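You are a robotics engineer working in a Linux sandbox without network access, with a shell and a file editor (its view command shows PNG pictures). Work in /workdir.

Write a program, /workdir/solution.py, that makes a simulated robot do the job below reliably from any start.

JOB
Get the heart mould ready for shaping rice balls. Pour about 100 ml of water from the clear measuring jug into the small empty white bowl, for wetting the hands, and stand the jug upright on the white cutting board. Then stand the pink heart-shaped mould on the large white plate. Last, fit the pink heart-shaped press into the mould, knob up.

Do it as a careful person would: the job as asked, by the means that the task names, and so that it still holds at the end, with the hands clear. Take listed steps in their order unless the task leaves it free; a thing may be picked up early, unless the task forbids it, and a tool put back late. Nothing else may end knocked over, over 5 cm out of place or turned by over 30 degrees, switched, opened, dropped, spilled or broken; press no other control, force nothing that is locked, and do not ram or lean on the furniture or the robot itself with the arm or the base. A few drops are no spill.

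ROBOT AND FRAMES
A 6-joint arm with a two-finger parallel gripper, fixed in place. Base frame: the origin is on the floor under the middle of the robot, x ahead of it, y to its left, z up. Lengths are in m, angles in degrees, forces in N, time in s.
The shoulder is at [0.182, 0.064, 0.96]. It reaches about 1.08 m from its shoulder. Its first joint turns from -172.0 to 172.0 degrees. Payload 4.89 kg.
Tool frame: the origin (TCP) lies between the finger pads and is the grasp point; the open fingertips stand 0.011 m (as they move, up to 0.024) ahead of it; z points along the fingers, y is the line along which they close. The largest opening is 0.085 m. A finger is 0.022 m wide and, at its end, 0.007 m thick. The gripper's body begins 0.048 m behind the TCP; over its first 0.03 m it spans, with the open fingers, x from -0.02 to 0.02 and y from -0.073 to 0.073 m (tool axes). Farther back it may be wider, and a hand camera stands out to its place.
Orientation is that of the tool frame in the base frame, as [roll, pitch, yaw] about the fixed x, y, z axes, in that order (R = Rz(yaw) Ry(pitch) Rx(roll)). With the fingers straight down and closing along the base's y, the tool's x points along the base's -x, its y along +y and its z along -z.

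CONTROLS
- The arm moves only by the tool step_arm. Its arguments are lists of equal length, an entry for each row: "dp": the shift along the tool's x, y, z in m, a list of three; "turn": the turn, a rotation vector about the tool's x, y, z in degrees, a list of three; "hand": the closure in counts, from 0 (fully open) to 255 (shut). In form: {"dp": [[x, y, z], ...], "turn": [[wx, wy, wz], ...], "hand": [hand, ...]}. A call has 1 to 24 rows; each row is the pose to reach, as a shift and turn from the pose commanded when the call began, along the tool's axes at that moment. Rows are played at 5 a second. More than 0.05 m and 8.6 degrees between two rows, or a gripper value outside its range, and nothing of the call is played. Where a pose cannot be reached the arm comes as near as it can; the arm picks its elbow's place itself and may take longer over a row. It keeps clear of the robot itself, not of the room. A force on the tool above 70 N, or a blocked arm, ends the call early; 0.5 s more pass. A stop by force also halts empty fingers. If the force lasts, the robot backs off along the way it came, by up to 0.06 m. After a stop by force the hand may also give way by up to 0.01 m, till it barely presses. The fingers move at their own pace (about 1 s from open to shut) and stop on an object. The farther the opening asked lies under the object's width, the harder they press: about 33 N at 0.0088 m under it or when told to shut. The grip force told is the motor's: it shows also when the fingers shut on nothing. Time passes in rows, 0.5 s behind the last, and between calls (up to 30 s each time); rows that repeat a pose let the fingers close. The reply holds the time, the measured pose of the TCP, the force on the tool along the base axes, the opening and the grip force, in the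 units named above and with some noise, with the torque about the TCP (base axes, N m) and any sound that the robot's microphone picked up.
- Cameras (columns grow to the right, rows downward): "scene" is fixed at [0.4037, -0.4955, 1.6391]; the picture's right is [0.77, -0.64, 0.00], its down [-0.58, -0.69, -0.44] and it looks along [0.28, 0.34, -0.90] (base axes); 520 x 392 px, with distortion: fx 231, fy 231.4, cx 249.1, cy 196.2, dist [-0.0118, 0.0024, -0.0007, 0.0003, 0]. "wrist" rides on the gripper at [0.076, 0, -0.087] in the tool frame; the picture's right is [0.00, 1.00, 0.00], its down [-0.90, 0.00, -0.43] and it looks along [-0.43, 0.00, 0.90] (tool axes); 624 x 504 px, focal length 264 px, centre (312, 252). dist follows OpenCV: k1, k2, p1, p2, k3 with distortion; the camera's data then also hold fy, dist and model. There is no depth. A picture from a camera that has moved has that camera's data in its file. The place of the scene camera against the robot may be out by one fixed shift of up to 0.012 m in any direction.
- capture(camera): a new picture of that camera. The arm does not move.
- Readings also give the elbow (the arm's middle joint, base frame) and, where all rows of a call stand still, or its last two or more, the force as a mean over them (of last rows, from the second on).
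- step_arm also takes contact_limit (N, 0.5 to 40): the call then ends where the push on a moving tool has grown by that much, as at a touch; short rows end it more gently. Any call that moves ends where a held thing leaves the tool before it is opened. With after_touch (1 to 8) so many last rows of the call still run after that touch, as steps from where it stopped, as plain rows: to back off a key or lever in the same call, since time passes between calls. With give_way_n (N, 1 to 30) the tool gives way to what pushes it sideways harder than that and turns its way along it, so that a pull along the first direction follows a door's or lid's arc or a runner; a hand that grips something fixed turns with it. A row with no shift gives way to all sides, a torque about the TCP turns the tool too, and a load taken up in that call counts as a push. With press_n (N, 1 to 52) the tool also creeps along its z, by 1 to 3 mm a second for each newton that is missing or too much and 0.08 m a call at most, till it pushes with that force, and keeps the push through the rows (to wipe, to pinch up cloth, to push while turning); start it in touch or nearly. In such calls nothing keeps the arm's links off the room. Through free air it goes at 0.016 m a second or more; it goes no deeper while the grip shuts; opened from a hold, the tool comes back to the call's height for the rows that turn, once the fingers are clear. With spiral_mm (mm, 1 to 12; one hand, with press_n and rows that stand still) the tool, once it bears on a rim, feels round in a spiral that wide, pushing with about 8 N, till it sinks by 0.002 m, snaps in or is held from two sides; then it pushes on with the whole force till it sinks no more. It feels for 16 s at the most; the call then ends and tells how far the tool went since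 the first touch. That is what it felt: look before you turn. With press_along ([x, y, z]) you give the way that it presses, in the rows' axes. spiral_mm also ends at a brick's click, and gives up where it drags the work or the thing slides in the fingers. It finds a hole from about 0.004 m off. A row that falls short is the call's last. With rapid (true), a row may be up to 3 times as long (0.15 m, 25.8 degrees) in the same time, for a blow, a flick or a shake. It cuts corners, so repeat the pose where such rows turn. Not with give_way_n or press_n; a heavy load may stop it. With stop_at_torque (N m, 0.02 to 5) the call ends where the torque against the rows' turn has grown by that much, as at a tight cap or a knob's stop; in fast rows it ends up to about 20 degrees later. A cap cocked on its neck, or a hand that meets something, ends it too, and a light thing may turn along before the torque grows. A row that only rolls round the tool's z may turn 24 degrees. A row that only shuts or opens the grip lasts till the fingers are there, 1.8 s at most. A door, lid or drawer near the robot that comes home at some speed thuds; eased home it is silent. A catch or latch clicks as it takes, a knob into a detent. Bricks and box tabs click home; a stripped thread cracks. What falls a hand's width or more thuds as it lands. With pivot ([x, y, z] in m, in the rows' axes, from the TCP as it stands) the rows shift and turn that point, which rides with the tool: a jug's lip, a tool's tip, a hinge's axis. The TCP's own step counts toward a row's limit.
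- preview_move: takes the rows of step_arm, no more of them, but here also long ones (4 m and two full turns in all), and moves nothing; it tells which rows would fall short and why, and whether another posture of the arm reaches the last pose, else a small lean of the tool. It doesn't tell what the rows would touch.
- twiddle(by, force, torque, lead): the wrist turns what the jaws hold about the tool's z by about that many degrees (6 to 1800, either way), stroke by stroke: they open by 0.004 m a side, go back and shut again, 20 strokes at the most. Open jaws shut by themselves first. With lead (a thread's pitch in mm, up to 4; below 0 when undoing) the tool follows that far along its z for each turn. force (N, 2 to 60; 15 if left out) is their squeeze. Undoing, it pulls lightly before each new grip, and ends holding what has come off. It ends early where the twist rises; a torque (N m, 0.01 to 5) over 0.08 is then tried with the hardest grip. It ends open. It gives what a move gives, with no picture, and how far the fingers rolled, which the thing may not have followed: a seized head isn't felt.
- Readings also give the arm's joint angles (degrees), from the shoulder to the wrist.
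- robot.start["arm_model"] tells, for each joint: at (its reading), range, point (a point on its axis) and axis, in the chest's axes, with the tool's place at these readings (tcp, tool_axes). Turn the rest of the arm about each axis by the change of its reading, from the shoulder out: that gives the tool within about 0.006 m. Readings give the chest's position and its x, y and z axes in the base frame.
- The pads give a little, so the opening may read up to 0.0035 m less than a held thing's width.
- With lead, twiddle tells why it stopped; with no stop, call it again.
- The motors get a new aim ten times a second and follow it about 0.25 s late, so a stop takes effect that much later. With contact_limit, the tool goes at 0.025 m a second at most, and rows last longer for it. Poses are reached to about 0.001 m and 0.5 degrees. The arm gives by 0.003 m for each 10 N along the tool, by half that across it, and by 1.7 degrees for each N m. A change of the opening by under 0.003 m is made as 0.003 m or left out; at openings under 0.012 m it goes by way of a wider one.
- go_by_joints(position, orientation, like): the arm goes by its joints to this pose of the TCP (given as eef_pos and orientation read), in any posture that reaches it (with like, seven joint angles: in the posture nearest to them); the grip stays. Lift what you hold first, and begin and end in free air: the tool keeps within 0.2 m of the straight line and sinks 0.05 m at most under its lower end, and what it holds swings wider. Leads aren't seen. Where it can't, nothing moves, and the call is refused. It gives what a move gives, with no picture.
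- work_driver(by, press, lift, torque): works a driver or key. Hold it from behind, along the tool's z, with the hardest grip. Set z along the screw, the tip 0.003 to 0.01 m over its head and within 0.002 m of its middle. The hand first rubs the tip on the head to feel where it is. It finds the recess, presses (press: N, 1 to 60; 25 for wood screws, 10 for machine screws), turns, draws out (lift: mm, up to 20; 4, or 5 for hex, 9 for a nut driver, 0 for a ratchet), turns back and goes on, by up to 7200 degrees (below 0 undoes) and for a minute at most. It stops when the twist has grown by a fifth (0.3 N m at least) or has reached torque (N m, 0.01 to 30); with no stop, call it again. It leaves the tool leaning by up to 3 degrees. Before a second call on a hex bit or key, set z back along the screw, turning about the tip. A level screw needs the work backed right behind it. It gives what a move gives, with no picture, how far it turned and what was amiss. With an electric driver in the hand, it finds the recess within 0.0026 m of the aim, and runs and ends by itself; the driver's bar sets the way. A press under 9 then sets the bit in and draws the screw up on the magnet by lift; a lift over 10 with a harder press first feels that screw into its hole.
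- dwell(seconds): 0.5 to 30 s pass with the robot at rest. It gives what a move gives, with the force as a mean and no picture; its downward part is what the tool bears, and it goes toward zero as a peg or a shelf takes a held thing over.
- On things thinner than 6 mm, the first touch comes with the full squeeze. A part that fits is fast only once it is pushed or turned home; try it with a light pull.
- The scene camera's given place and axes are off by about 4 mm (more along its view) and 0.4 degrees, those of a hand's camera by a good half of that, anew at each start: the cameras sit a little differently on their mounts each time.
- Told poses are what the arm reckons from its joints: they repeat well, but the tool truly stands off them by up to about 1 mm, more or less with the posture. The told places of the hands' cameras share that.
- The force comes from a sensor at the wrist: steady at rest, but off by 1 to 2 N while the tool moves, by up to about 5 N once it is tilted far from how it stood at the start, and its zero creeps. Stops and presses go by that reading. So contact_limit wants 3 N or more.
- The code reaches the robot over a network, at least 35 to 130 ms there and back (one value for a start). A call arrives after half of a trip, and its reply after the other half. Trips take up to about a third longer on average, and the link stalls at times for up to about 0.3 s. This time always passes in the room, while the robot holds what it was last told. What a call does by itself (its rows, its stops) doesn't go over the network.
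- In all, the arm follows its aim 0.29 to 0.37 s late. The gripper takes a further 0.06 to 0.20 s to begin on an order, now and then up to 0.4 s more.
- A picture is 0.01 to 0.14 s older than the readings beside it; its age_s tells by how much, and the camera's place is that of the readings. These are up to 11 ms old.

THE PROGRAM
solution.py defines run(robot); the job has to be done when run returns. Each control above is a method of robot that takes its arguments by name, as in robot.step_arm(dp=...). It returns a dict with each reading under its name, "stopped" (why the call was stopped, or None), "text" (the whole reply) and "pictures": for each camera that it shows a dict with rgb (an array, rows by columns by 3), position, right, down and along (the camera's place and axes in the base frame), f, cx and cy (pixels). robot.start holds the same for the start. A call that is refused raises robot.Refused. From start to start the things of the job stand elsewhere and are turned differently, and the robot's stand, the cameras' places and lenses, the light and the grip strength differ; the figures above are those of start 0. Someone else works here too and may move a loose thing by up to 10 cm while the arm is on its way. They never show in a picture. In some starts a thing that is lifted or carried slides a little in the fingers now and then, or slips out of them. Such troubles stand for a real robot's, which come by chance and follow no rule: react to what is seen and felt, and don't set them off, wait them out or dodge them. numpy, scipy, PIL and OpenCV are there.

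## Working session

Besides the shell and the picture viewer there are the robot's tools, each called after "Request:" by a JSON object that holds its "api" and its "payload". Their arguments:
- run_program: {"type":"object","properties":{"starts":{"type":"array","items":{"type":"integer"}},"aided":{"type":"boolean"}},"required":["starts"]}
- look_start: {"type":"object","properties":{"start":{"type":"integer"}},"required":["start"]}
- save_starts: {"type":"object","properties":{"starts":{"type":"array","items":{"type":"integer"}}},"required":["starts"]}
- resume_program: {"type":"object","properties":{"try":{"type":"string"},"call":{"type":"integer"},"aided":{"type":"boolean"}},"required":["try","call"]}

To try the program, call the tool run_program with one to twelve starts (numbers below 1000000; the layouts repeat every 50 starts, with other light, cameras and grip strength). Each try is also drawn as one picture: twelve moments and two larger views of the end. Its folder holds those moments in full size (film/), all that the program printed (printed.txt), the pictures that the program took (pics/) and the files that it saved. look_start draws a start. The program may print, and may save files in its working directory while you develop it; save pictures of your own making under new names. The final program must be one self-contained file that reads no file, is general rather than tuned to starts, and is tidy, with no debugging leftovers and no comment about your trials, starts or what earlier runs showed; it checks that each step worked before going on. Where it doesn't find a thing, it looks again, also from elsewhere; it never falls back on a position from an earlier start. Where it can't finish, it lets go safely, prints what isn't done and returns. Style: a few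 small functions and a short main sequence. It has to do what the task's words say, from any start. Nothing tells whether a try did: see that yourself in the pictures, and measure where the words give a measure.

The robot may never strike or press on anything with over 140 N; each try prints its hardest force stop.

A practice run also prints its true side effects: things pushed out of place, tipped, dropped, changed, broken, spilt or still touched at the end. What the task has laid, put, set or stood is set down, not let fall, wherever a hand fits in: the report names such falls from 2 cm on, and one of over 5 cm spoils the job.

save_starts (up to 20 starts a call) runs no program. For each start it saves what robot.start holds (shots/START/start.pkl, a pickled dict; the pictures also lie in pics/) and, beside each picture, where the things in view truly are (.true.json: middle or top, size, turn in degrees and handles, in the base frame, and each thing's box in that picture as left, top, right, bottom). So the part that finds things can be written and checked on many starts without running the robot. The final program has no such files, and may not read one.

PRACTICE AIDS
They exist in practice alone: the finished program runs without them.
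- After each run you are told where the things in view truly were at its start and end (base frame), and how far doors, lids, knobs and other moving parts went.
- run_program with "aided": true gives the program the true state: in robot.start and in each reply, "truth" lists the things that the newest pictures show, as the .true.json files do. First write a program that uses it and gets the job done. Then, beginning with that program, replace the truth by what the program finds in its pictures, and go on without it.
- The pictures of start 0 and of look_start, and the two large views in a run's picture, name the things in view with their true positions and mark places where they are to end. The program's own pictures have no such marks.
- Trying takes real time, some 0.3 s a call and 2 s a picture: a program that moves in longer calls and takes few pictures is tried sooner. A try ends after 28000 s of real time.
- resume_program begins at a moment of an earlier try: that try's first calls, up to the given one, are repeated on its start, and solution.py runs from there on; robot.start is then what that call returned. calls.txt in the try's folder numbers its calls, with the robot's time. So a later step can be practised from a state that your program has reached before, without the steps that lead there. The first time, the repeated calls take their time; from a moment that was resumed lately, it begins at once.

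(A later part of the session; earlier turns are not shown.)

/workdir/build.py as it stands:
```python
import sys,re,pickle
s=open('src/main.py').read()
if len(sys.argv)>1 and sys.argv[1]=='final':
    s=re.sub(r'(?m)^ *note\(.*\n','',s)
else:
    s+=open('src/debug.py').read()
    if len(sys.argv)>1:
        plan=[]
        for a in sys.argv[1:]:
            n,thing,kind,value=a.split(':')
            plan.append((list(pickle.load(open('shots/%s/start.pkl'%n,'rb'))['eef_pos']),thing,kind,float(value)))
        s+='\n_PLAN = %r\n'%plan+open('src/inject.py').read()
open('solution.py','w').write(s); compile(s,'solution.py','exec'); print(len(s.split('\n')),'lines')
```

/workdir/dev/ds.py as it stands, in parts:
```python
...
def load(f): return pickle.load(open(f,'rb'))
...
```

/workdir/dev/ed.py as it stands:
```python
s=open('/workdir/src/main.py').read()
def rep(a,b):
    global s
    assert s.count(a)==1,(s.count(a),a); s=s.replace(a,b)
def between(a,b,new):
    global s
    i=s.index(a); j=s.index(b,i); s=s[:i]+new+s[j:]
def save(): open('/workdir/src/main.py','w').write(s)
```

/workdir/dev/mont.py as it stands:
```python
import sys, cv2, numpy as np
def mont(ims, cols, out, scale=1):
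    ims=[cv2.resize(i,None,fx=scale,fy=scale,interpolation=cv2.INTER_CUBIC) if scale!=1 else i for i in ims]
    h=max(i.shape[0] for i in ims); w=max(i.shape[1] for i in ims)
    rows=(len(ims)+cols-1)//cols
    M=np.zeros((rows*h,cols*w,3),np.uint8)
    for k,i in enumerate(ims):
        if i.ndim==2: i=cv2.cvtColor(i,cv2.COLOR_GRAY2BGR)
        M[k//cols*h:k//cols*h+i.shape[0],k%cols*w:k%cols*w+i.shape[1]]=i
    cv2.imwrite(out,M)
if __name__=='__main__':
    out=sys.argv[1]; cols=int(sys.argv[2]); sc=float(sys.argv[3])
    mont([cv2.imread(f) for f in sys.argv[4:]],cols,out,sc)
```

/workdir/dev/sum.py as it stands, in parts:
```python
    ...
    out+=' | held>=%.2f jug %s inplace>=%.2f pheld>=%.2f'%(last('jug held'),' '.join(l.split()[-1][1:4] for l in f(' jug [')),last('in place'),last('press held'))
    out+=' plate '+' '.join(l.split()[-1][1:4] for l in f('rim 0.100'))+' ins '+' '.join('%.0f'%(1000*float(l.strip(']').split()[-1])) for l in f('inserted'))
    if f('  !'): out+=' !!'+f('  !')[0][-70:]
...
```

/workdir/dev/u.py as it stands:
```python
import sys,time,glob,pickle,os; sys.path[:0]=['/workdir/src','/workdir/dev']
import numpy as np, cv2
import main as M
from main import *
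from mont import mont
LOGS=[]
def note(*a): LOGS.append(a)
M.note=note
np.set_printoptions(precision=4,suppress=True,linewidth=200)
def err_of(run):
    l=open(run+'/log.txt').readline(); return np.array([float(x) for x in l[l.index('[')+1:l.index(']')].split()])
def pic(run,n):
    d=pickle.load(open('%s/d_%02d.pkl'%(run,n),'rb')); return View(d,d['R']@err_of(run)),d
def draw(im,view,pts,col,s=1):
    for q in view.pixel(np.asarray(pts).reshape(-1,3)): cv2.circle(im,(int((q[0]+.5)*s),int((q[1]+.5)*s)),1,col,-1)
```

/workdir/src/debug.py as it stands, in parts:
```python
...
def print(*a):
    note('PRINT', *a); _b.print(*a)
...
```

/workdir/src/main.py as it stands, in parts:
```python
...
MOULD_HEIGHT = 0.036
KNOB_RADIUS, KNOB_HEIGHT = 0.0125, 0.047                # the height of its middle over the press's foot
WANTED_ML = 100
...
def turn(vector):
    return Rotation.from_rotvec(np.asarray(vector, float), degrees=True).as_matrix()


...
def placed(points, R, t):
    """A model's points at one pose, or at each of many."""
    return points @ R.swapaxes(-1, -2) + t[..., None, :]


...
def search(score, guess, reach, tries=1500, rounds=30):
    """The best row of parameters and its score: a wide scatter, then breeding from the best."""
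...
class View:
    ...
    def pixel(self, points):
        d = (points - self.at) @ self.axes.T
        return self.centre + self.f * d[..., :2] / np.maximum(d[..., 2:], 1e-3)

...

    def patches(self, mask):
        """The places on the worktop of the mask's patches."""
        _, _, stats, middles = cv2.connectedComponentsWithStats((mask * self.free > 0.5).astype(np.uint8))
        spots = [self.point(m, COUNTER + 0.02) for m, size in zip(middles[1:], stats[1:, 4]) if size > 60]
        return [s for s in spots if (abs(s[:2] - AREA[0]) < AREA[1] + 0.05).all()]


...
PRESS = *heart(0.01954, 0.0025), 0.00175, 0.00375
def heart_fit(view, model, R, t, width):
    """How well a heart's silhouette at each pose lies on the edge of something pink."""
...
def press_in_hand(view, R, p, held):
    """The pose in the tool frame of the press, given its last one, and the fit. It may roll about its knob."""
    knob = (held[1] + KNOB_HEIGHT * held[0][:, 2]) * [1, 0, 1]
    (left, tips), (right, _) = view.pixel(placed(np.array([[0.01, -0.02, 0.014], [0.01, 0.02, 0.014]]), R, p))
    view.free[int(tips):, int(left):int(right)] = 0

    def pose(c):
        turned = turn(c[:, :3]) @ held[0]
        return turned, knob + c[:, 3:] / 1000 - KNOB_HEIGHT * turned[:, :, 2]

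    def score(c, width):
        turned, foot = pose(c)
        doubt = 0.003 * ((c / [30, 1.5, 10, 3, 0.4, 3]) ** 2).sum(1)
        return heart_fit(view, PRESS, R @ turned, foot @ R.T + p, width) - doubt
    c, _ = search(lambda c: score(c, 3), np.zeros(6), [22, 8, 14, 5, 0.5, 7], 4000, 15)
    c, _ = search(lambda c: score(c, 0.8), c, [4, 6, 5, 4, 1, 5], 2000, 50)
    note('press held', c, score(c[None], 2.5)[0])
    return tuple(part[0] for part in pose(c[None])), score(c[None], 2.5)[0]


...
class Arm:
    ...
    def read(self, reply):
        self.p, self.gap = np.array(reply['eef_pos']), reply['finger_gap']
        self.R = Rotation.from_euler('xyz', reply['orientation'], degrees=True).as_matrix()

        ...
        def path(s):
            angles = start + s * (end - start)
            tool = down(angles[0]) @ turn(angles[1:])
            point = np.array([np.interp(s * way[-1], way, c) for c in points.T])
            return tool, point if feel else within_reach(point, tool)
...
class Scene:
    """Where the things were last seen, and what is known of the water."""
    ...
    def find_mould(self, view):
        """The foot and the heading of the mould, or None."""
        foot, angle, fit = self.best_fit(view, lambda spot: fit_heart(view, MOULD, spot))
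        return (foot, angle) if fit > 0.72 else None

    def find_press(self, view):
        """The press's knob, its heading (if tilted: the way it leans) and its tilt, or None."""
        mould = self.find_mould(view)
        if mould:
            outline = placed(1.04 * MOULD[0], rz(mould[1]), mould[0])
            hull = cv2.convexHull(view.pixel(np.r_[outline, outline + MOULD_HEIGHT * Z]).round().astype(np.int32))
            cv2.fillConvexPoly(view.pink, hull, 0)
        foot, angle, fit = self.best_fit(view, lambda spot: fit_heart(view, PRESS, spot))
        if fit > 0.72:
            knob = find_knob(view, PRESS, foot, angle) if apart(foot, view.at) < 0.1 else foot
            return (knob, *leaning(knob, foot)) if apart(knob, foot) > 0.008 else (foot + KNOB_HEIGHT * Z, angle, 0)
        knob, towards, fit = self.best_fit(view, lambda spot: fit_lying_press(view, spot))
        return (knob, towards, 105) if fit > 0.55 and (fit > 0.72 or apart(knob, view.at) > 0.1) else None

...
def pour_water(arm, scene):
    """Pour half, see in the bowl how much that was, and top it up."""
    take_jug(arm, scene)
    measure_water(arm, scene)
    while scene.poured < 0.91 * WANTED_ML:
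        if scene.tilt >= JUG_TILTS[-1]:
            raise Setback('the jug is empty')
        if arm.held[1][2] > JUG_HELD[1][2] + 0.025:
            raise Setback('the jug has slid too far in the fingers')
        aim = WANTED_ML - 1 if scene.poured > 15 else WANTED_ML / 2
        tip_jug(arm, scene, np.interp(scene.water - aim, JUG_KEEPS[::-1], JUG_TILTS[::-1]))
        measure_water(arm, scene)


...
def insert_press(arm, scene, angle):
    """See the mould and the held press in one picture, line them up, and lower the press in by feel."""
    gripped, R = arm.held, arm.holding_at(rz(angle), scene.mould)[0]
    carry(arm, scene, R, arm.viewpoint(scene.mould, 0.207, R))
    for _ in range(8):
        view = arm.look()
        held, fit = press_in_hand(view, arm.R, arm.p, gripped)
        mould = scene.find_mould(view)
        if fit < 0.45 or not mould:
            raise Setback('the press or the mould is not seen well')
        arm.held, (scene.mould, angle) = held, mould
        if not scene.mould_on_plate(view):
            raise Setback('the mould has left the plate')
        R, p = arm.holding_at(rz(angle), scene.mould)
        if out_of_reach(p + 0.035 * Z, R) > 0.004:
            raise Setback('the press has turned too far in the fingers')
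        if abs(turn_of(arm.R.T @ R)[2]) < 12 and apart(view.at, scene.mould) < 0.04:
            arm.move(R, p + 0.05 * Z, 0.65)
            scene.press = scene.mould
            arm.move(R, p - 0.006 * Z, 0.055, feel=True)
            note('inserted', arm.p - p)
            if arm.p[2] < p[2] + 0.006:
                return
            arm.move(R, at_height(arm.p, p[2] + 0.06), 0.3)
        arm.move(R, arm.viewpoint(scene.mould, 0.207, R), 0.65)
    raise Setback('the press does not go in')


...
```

View /workdir/view/a.png

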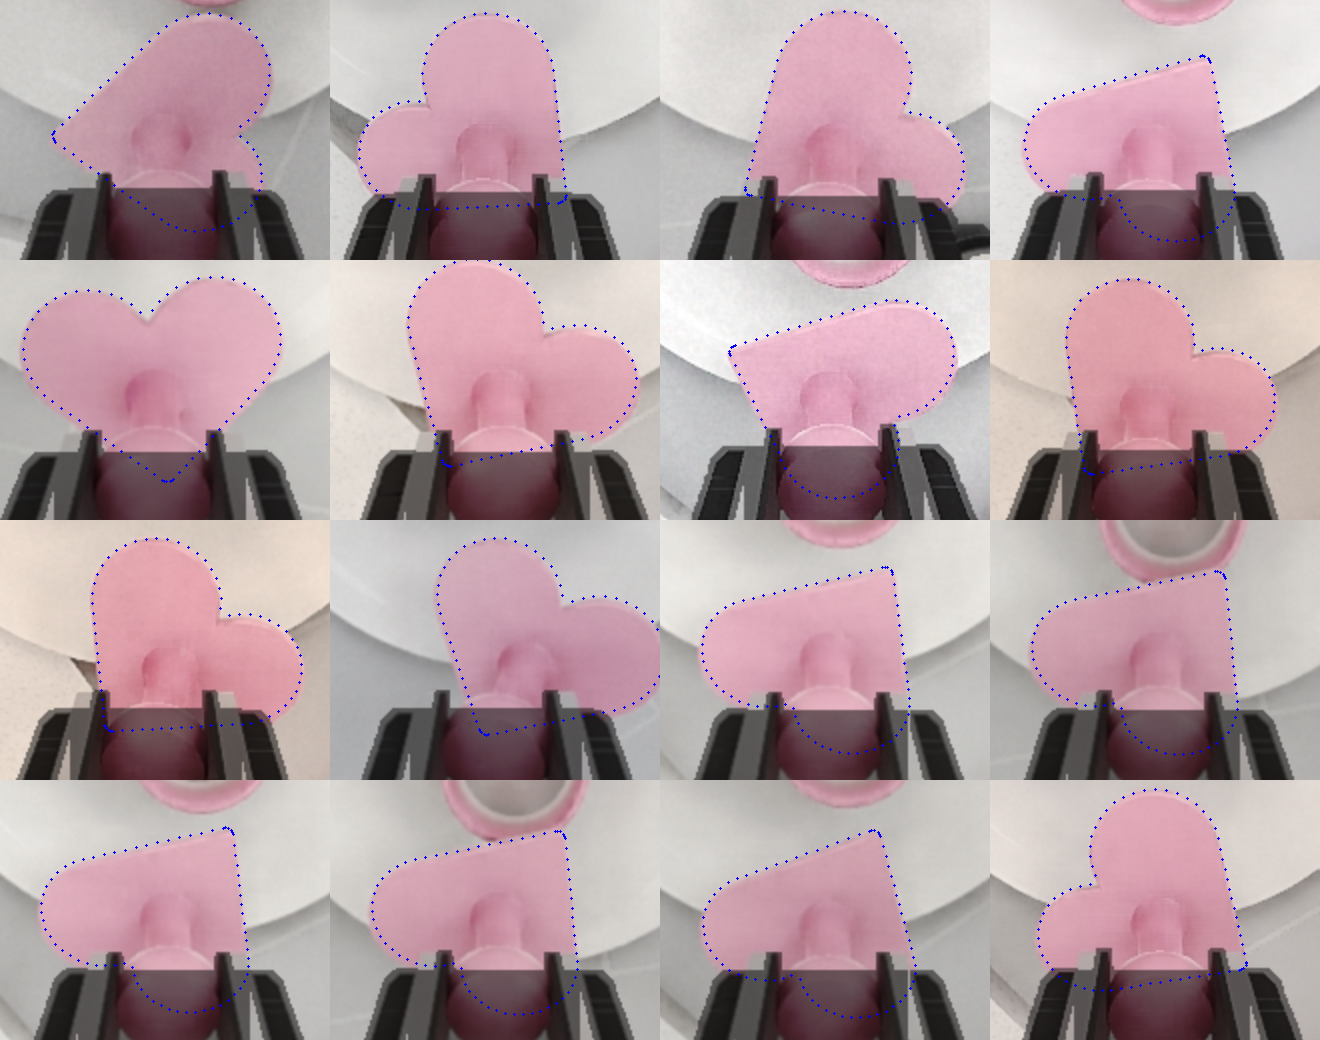

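```bash
cd /workdir && export OMP_NUM_THREADS=1 && python - <<'E'
import sys; sys.path.insert(0,'dev')
from ed import *
rep("""    (left, tips), (right, _) = view.pixel(placed(np.array([[0.01, -0.02, 0.014], [0.01, 0.02, 0.014]]), R, p))
    view.free[int(tips):, int(left):int(right)] = 0
""","""    (left, tips), (right, _) = view.pixel(placed(np.array([[0.01, -0.02, 0.018], [0.01, 0.02, 0.018]]), R, p))
    view.free[int(tips):, int(left):int(right)] = 0         # the knob and the lit pads hide part of the outline
""")
rep('''    def patches(self, mask):''','''    def hide(self, points):
        """Take the pink thing within these points out of the picture."""
        cv2.fillConvexPoly(self.pink, cv2.convexHull(self.pixel(points).round().astype(np.int32)), 0)

    def patches(self, mask):''')
rep("""            hull = cv2.convexHull(view.pixel(np.r_[outline, outline + MOULD_HEIGHT * Z]).round().astype(np.int32))
            cv2.fillConvexPoly(view.pink, hull, 0)
""","""            view.hide(np.r_[outline, outline + MOULD_HEIGHT * Z])
""")
rep("""        mould = scene.find_mould(view)
        if fit < 0.45 or not mould:""","""        view.hide(placed(placed(1.08 * PRESS[0], *held), arm.R, arm.p))
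        mould = scene.find_mould(view)
        if fit < 0.65 or not mould:""")
rep("else WANTED_ML / 2","else 0.42 * WANTED_ML")
rep('"""Pour half, see in the bowl','"""Pour a part, see in the bowl')
save()
E
cat > /tmp/b.py <<'E'
import sys; sys.path.insert(0,'dev')
from u import *
D=pickle.load(open('/tmp/D.pkl','rb'))
for r,n,h,c in D:
    v,d=pic(r,n); R,p=d['R'],d['tcp']
    L=open(r+'/log.txt').read().split('\n')
    old=[l for l in L if ' p%d best'%n in l][0].split('best')[1]
    pl=[l for l in L if ' rim 0.100' in l][-1]; pl=np.array([float(x) for x in pl[pl.index('[')+1:pl.index(']')].split()]+[0.9])
    s=Scene(); s.plate=pl; s.board=(np.array([5,5,0.9]),0)
    hh,fit=press_in_hand(v,R,p,h); c2=LOGS[-1][1]
    v.hide(placed(placed(1.08 * PRESS[0], *hh), R, p))
    m=s.find_mould(v)
    print(r[5:],n,np.round(c2,1),'%.2f'%fit,'|',old,'|',LOGS[-1][1],'%.1f %.2f'%LOGS[-1][2:])
E
python /tmp/b.py
```

```text
019_start1 33 [ 1.  -0.7 -0.1 -2.2  0.1  1.2] 0.98 |  [ 0.7945 -0.3389  0.906 ] -71.818 0.999 | [ 0.7945 -0.3389  0.906 ] -71.8 1.00
019_start12 26 [-0.2 -0.4 -0.5 -0.4 -0.1  1.5] 1.00 |  [ 0.7284 -0.2577  0.906 ] 25.917 1.000 | [ 0.7284 -0.2577  0.906 ] 26.0 1.00
019_start13 26 [-1.1 -0.5 -0.4  1.1 -0.1  0.7] 1.00 |  [ 0.7597 -0.3038  0.906 ] -156.596 1.000 | [ 0.7597 -0.3038  0.906 ] -156.5 1.00
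019_start16 26 [1.7 0.2 4.9 0.8 0.  0.7] 1.00 |  [ 0.742  -0.2272  0.906 ] -65.130 1.000 | [ 0.742  -0.2272  0.906 ] -65.1 1.00
019_start16 27 [ 5.6  0.1  5.3  0.4 -0.  -1. ] 1.00 |  [ 0.7421 -0.2275  0.906 ] -65.212 0.999 | [ 0.7421 -0.2275  0.906 ] -65.2 1.00
019_start18 30 [-11.7  -0.6   1.2  -0.7  -0.1  -1.5] 1.00 |  [ 0.8249 -0.3517  0.906 ] 21.393 0.999 | [ 0.825  -0.3517  0.906 ] 21.4 1.00
019_start20 34 [ 3.5 -1.   0.3 -0.1 -0.1 -0.4] 1.00 |  [ 0.7689 -0.2383  0.906 ] 28.646 1.000 | [ 0.769  -0.2382  0.906 ] 28.7 1.00
019_start27 26 [-2.9 -0.9 -0.   0.1 -0.1 -1.6] 0.99 |  [ 0.7458 -0.3349  0.906 ] 107.523 1.000 | [ 0.7458 -0.3349  0.906 ] 107.5 1.00
019_start28 33 [ 3.4  0.2 -1.3  0.2  0.1  0.4] 1.00 |  [ 0.7931 -0.3637  0.906 ] -72.845 1.000 | [ 0.7931 -0.3638  0.906 ] -72.8 1.00
019_start28 34 [ 7.4  0.1 -1.7  0.3  0.  -0.6] 1.00 |  [ 0.793  -0.3637  0.906 ] -73.173 1.000 | [ 0.793  -0.3637  0.906 ] -73.2 1.00
019_start5 26 [ 0.9 -0.4 -0.2  0.5  0.  -0.2] 1.00 |  [ 0.6552 -0.3399  0.906 ] -77.184 1.000 | [ 0.6552 -0.3399  0.906 ] -77.3 1.00
019_start6 26 [ 3.1 -0.7  5.  -0.7  0.2  0. ] 0.99 |  [ 0.6832 -0.2738  0.906 ] 109.162 1.000 | [ 0.6832 -0.2737  0.906 ] 109.2 1.00
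019_start61 30 [-1.6 -0.5  0.2  0.3 -0.2 -1. ] 1.00 |  [ 0.7762 -0.2004  0.906 ] 31.160 1.000 | [ 0.7762 -0.2005  0.906 ] 31.1 1.00
019_start61 31 [-1.9  0.1 -0.2 -0.3 -0.3 -0.9] 1.00 |  [ 0.776  -0.2002  0.906 ] 31.141 1.000 | [ 0.776  -0.2003  0.906 ] 31.1 1.00
019_start9 32 [ 2.4 -0.9  0.1 -0.7  0.   1.7] 0.99 |  [ 0.7981 -0.2877  0.906 ] -68.475 0.993 | [ 0.7981 -0.2877  0.906 ] -68.4 0.99
020_start1 30 [ 1.  -0.4  0.4 -1.7  0.1  0.9] 0.98 |  [ 0.7946 -0.3393  0.906 ] -71.978 0.999 | [ 0.7946 -0.3394  0.906 ] -72.0 1.00
020_start15 30 [-3.8 -1.  -0.3 -1.8 -0.1 -0.4] 1.00 |  [ 0.796  -0.2365  0.906 ] 29.021 1.000 | [ 0.796  -0.2366  0.906 ] 29.0 1.00
020_start17 33 [ 3.5 -0.3  3.5  0.7  0.1 -0.8] 0.96 |  [ 0.8203 -0.3118  0.906 ] 110.580 1.000 | [ 0.8203 -0.3118  0.906 ] 110.5 0.97
020_start18 44 [-1.2  0.1  0.7 -1.5  0.   0.9] 1.00 |  [ 0.8238 -0.3517  0.906 ] 21.827 0.999 | [ 0.8238 -0.3517  0.906 ] 21.9 1.00
020_start19 30 [ 0.8  0.3  0.3 -0.8 -0.1  1.4] 1.00 |  [ 0.8132 -0.2863  0.906 ] 112.013 0.999 | [ 0.8132 -0.2863  0.906 ] 112.0 1.00
020_start21 35 [-0.7 -0.6  1.1  0.8 -0.1  1.4] 0.99 |  [ 0.7466 -0.2523  0.906 ] -152.784 1.000 | [ 0.7466 -0.2523  0.906 ] -152.8 1.00
020_start22 41 [-1.4  0.6 -1.2  0.   0.1  0.1] 1.00 |  [ 0.7523 -0.3347  0.906 ] -158.719 1.000 | [ 0.7523 -0.3347  0.906 ] -158.7 1.00
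020_start23 33 [-0.3 -0.7  0.2  0.7  0.2  0.7] 0.99 |  [ 0.7602 -0.2944  0.906 ] 110.374 0.999 | [ 0.7602 -0.2944  0.906 ] 110.3 1.00
020_start24 30 [ 2.  -0.9  0.6 -0.1  0.   0.5] 0.99 |  [ 0.7769 -0.2454  0.906 ] -66.077 1.000 | [ 0.7769 -0.2454  0.906 ] -66.1 1.00
020_start25 33 [ 1.4  0.4  0.5 -1.3 -0.1  0.3] 1.00 |  [ 0.7669 -0.3391  0.906 ] -73.081 1.000 | [ 0.7668 -0.3391  0.906 ] -73.1 1.00
020_start28 33 [-1.1  0.4 -5.7 -1.1  0.   1.3] 1.00 |  [ 0.7918 -0.3684  0.906 ] -159.281 0.999 | [ 0.7918 -0.3684  0.906 ] -159.2 1.00
020_start29 30 [-0.6  0.2 -0.5 -0.4  0.1  0.2] 0.99 |  [ 0.7654 -0.288   0.906 ] -155.099 1.000 | [ 0.7653 -0.288   0.906 ] -155.0 1.00
024_start50 30 [-0.1 -0.4 -0.4 -1.2  0.   1. ] 1.00 |  [ 0.7404 -0.4079  0.906 ] -163.737 1.000 | [ 0.7404 -0.4079  0.906 ] -163.8 1.00
024_start51 30 [ 2.3 -1.   0.9 -0.6 -0.1  1.4] 1.00 |  [ 0.7951 -0.3392  0.906 ] -71.916 1.000 | [ 0.7951 -0.3392  0.906 ] -71.7 1.00
024_start52 30 [-0.5 -1.3 -0.  -1.   0.1  1.1] 1.00 |  [ 0.7266 -0.3913  0.906 ] 102.075 0.999 | [ 0.7266 -0.3913  0.906 ] 102.0 1.00
024_start53 35 [-2.5 -0.9  2.7 -2.  -0.1  0.3] 0.96 |  [ 0.693  -0.2393  0.906 ] 25.735 0.999 | [ 0.6931 -0.2393  0.906 ] 25.7 1.00
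024_start54 33 [-0.8  0.1 -1.4 -0.2  0.1  0.3] 0.99 |  [ 0.7288 -0.3567  0.906 ] -161.028 1.000 | [ 0.7288 -0.3566  0.906 ] -161.0 1.00
024_start56 34 [-0.1  0.7 -0.2 -0.8  0.1  1.2] 1.00 |  [ 0.6874 -0.2768  0.906 ] 109.017 0.999 | [ 0.6873 -0.2768  0.906 ] 109.1 1.00
024_start58 30 [-0.3 -0.4  0.1 -0.1 -0.1  1.2] 0.99 |  [ 0.7515 -0.3576  0.906 ] 19.577 0.999 | [ 0.7514 -0.3577  0.906 ] 19.6 1.00
024_start59 24 [ 2.9 -1.3  0.8  1.7 -0.   1.9] 0.99 |  [ 0.7974 -0.2871  0.906 ] -67.623 0.999 | [ 0.7974 -0.2871  0.906 ] -67.6 1.00
024_start60 36 [ 2.  -1.9  0.4 -0.7 -0.   0.2] 0.99 |  [ 0.7214 -0.3232  0.906 ] 20.747 1.000 | [ 0.7214 -0.3232  0.906 ] 20.6 1.00
024_start60 37 [-3.9 -1.4  2.2 -1.1 -0.2 -1.3] 0.99 |  [ 0.7208 -0.3224  0.906 ] 20.280 1.000 | [ 0.7208 -0.3224  0.906 ] 20.3 1.00
024_start62 30 [-11.7   0.1   1.1  -1.5  -0.2  -0.7] 1.00 |  [ 0.7283 -0.2626  0.906 ] 25.700 1.000 | [ 0.7282 -0.2626  0.906 ] 25.7 1.00
024_start63 30 [-2.2  0.3 -1.5  1.1  0.   0.1] 0.94 |  [ 0.7608 -0.2984  0.906 ] -156.290 0.999 | [ 0.7608 -0.2984  0.906 ] -156.2 1.00
024_start63 31 [-1.9 -0.4  1.   0.3 -0.   0.4] 0.94 |  [ 0.7605 -0.2985  0.906 ] -156.311 0.856 | [ 0.7605 -0.2986  0.906 ] -156.3 0.87
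024_start63 32 [-1.9  0.6 -1.7  0.6  0.  -0. ] 0.96 |  [ 0.7608 -0.2987  0.906 ] -156.327 0.999 | [ 0.7608 -0.2987  0.906 ] -156.3 1.00
024_start63 33 [-1.8 -0.3  1.1  0.1 -0.1  0.5] 0.95 |  [ 0.8377 -0.3333  0.906 ] -27.278 0.670 | [ 0.7605 -0.2987  0.906 ] -156.3 0.90
024_start63 38 [-1.9  0.  -0.9 -0.4  0.  -0.3] 0.98 |  [ 0.761  -0.2985  0.906 ] -156.310 1.000 | [ 0.7611 -0.2986  0.906 ] -156.4 1.00
024_start64 36 [-0.8 -0.8 -0.1 -0.2  0.1  1.9] 0.99 |  [ 0.7542 -0.2587  0.906 ] 112.546 1.000 | [ 0.7543 -0.2588  0.906 ] 112.6 1.00
```

```bash
cd /workdir && export OMP_NUM_THREADS=1 && cat > /tmp/b.py <<'E'
import sys; sys.path.insert(0,'dev')
from u import *
D=pickle.load(open('/tmp/D.pkl','rb'))
def pih(view,R,p,held,stages):
    knob = (held[1] + KNOB_HEIGHT * held[0][:, 2]) * [1, 0, 1]
    (left, tips), (right, _) = view.pixel(placed(np.array([[0.01, -0.02, 0.018], [0.01, 0.02, 0.018]]), R, p))
    view.free[int(tips):, int(left):int(right)] = 0
    def pose(c):
        turned = turn(c[:, :3]) @ held[0]
        return turned, knob + c[:, 3:] / 1000 - KNOB_HEIGHT * turned[:, :, 2]
    def score(c, width):
        turned, foot = pose(c)
        doubt = 0.003 * ((c / [30, 1.5, 10, 3, 0.4, 3]) ** 2).sum(1)
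        return heart_fit(view, PRESS, R @ turned, foot @ R.T + p, width) - doubt
    c=np.zeros(6)
    for w,reach,n,k in stages:
        c,f=search(lambda c: score(c,w),c,reach,n,k)
    return c,f,pose(c[None])[1][0]*1000
A=[(3,[22, 8, 14, 5, 0.5, 7], 4000, 15),(0.8,[4, 6, 5, 4, 1, 5], 2000, 50)]
B=[(3,[22, 8, 14, 5, 0.5, 7], 4000, 15),(0.8,[4, 6, 5, 4, 1, 5], 2000, 30),(0.8,[1.5,2,2,2,0.3,2],2000,40)]
for r,n,h,c in D[-22:]:
    v,d=pic(r,n); R,p=d['R'],d['tcp']
    t=time.time(); a=pih(v,R,p,h,A); t1=time.time(); b=pih(v,R,p,h,B); t2=time.time()
    print(r[5:],n,np.round(a[0],1),'%.3f'%a[1],'|',np.round(b[0],1),'%.3f'%b[1],np.round(b[2]-a[2],1),'%.1f %.1f'%(t1-t,t2-t1))
E
python /tmp/b.py
```

```text
020_start23 33 [-0.3 -0.7  0.2  0.7  0.2  0.7] 0.462 | [-0.4 -0.8  0.1  0.8  0.2  0.7] 0.462 [ 0.   0.  -0.1] 0.3 0.4
020_start24 30 [ 2.  -0.9  0.6 -0.1  0.   0.5] 0.471 | [ 1.9 -1.3  0.2  0.2  0.   0.4] 0.470 [-0.   0.  -0.1] 0.2 0.3
020_start25 33 [ 1.4  0.4  0.5 -1.3 -0.1  0.3] 0.457 | [ 1.4  0.3  0.5 -1.3 -0.   0.4] 0.456 [-0.1  0.   0.1] 0.3 0.3
020_start28 33 [-1.1  0.4 -5.7 -1.1  0.   1.3] 0.426 | [-1.1  0.2 -5.6 -1.   0.   1.3] 0.426 [-0. -0. -0.] 0.2 0.3
020_start29 30 [-0.6  0.2 -0.5 -0.4  0.1  0.2] 0.485 | [-0.6  0.2 -0.6 -0.5  0.2  0.3] 0.485 [-0.  0.  0.] 0.2 0.3
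024_start50 30 [-0.1 -0.4 -0.4 -1.2  0.   1. ] 0.518 | [-0.  -0.4 -0.3 -1.3  0.1  1. ] 0.517 [-0.   0.   0.1] 0.3 0.3
024_start51 30 [ 2.3 -1.   0.9 -0.6 -0.1  1.4] 0.472 | [ 2.4 -1.   0.9 -0.5 -0.   1.3] 0.472 [ 0.  -0.  -0.1] 0.3 0.3
024_start52 30 [-0.5 -1.3 -0.  -1.   0.1  1.1] 0.491 | [-0.5 -1.  -0.1 -1.3  0.   0.9] 0.492 [ 0.   0.  -0.1] 0.3 0.3
024_start53 35 [-2.5 -0.9  2.7 -2.  -0.1  0.3] 0.439 | [-2.5 -0.8  2.7 -2.  -0.1  0.1] 0.439 [ 0.  -0.  -0.1] 0.3 0.3
024_start54 33 [-0.8  0.1 -1.4 -0.2  0.1  0.3] 0.470 | [-0.9  0.2 -1.3 -0.3  0.   0.3] 0.470 [-0.  -0.   0.1] 0.3 0.3
024_start56 34 [-0.1  0.7 -0.2 -0.8  0.1  1.2] 0.460 | [-0.1  0.6 -0.3 -0.8  0.   1.2] 0.460 [-0.  0. -0.] 0.3 0.3
024_start58 30 [-0.3 -0.4  0.1 -0.1 -0.1  1.2] 0.461 | [-0.3 -0.4  0.1 -0.  -0.   1.2] 0.461 [ 0.  0. -0.] 0.3 0.3
024_start59 24 [ 2.9 -1.3  0.8  1.7 -0.   1.9] 0.485 | [ 2.8 -0.8  0.7  1.4 -0.1  1.9] 0.485 [ 0.  0. -0.] 0.3 0.4
024_start60 36 [ 2.  -1.9  0.4 -0.7 -0.   0.2] 0.473 | [ 2.  -1.7  0.4 -0.8 -0.1  0.1] 0.473 [ 0.  0. -0.] 0.3 0.3
024_start60 37 [-3.9 -1.4  2.2 -1.1 -0.2 -1.3] 0.483 | [-3.8 -1.1  2.2 -1.4 -0.2 -1.2] 0.483 [-0.1 -0.   0.2] 0.3 0.3
024_start62 30 [-11.7   0.1   1.1  -1.5  -0.2  -0.7] 0.460 | [-11.7   0.2   1.1  -1.5  -0.2  -0.6] 0.460 [-0.   0.   0.1] 0.3 0.3
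024_start63 30 [-2.2  0.3 -1.5  1.1  0.   0.1] 0.417 | [-2.   0.2 -1.2  1.1  0.1  0.3] 0.417 [-0.1 -0.1  0.3] 0.3 0.3
024_start63 31 [-1.9 -0.4  1.   0.3 -0.   0.4] 0.380 | [-1.9 -0.4  1.1  0.4 -0.   0.4] 0.380 [ 0. -0.  0.] 0.3 0.3
024_start63 32 [-1.9  0.6 -1.7  0.6  0.  -0. ] 0.426 | [-1.8  0.8 -1.7  0.4  0.1  0.1] 0.426 [-0.   0.   0.1] 0.3 0.3
024_start63 33 [-1.8 -0.3  1.1  0.1 -0.1  0.5] 0.382 | [-1.9 -0.4  1.1  0.2 -0.1  0.4] 0.381 [ 0.  -0.  -0.1] 0.3 0.4
024_start63 38 [-1.9  0.  -0.9 -0.4  0.  -0.3] 0.443 | [-1.8  0.1 -0.9 -0.4  0.1 -0.5] 0.443 [ 0.1 -0.  -0.1] 0.3 0.4
024_start64 36 [-0.8 -0.8 -0.1 -0.2  0.1  1.9] 0.493 | [-0.8 -0.9 -0.2 -0.1  0.1  1.9] 0.493 [ 0.   0.  -0.1] 0.3 0.3
```

```bash
cd /workdir && python build.py
```

```text
1042 lines
```

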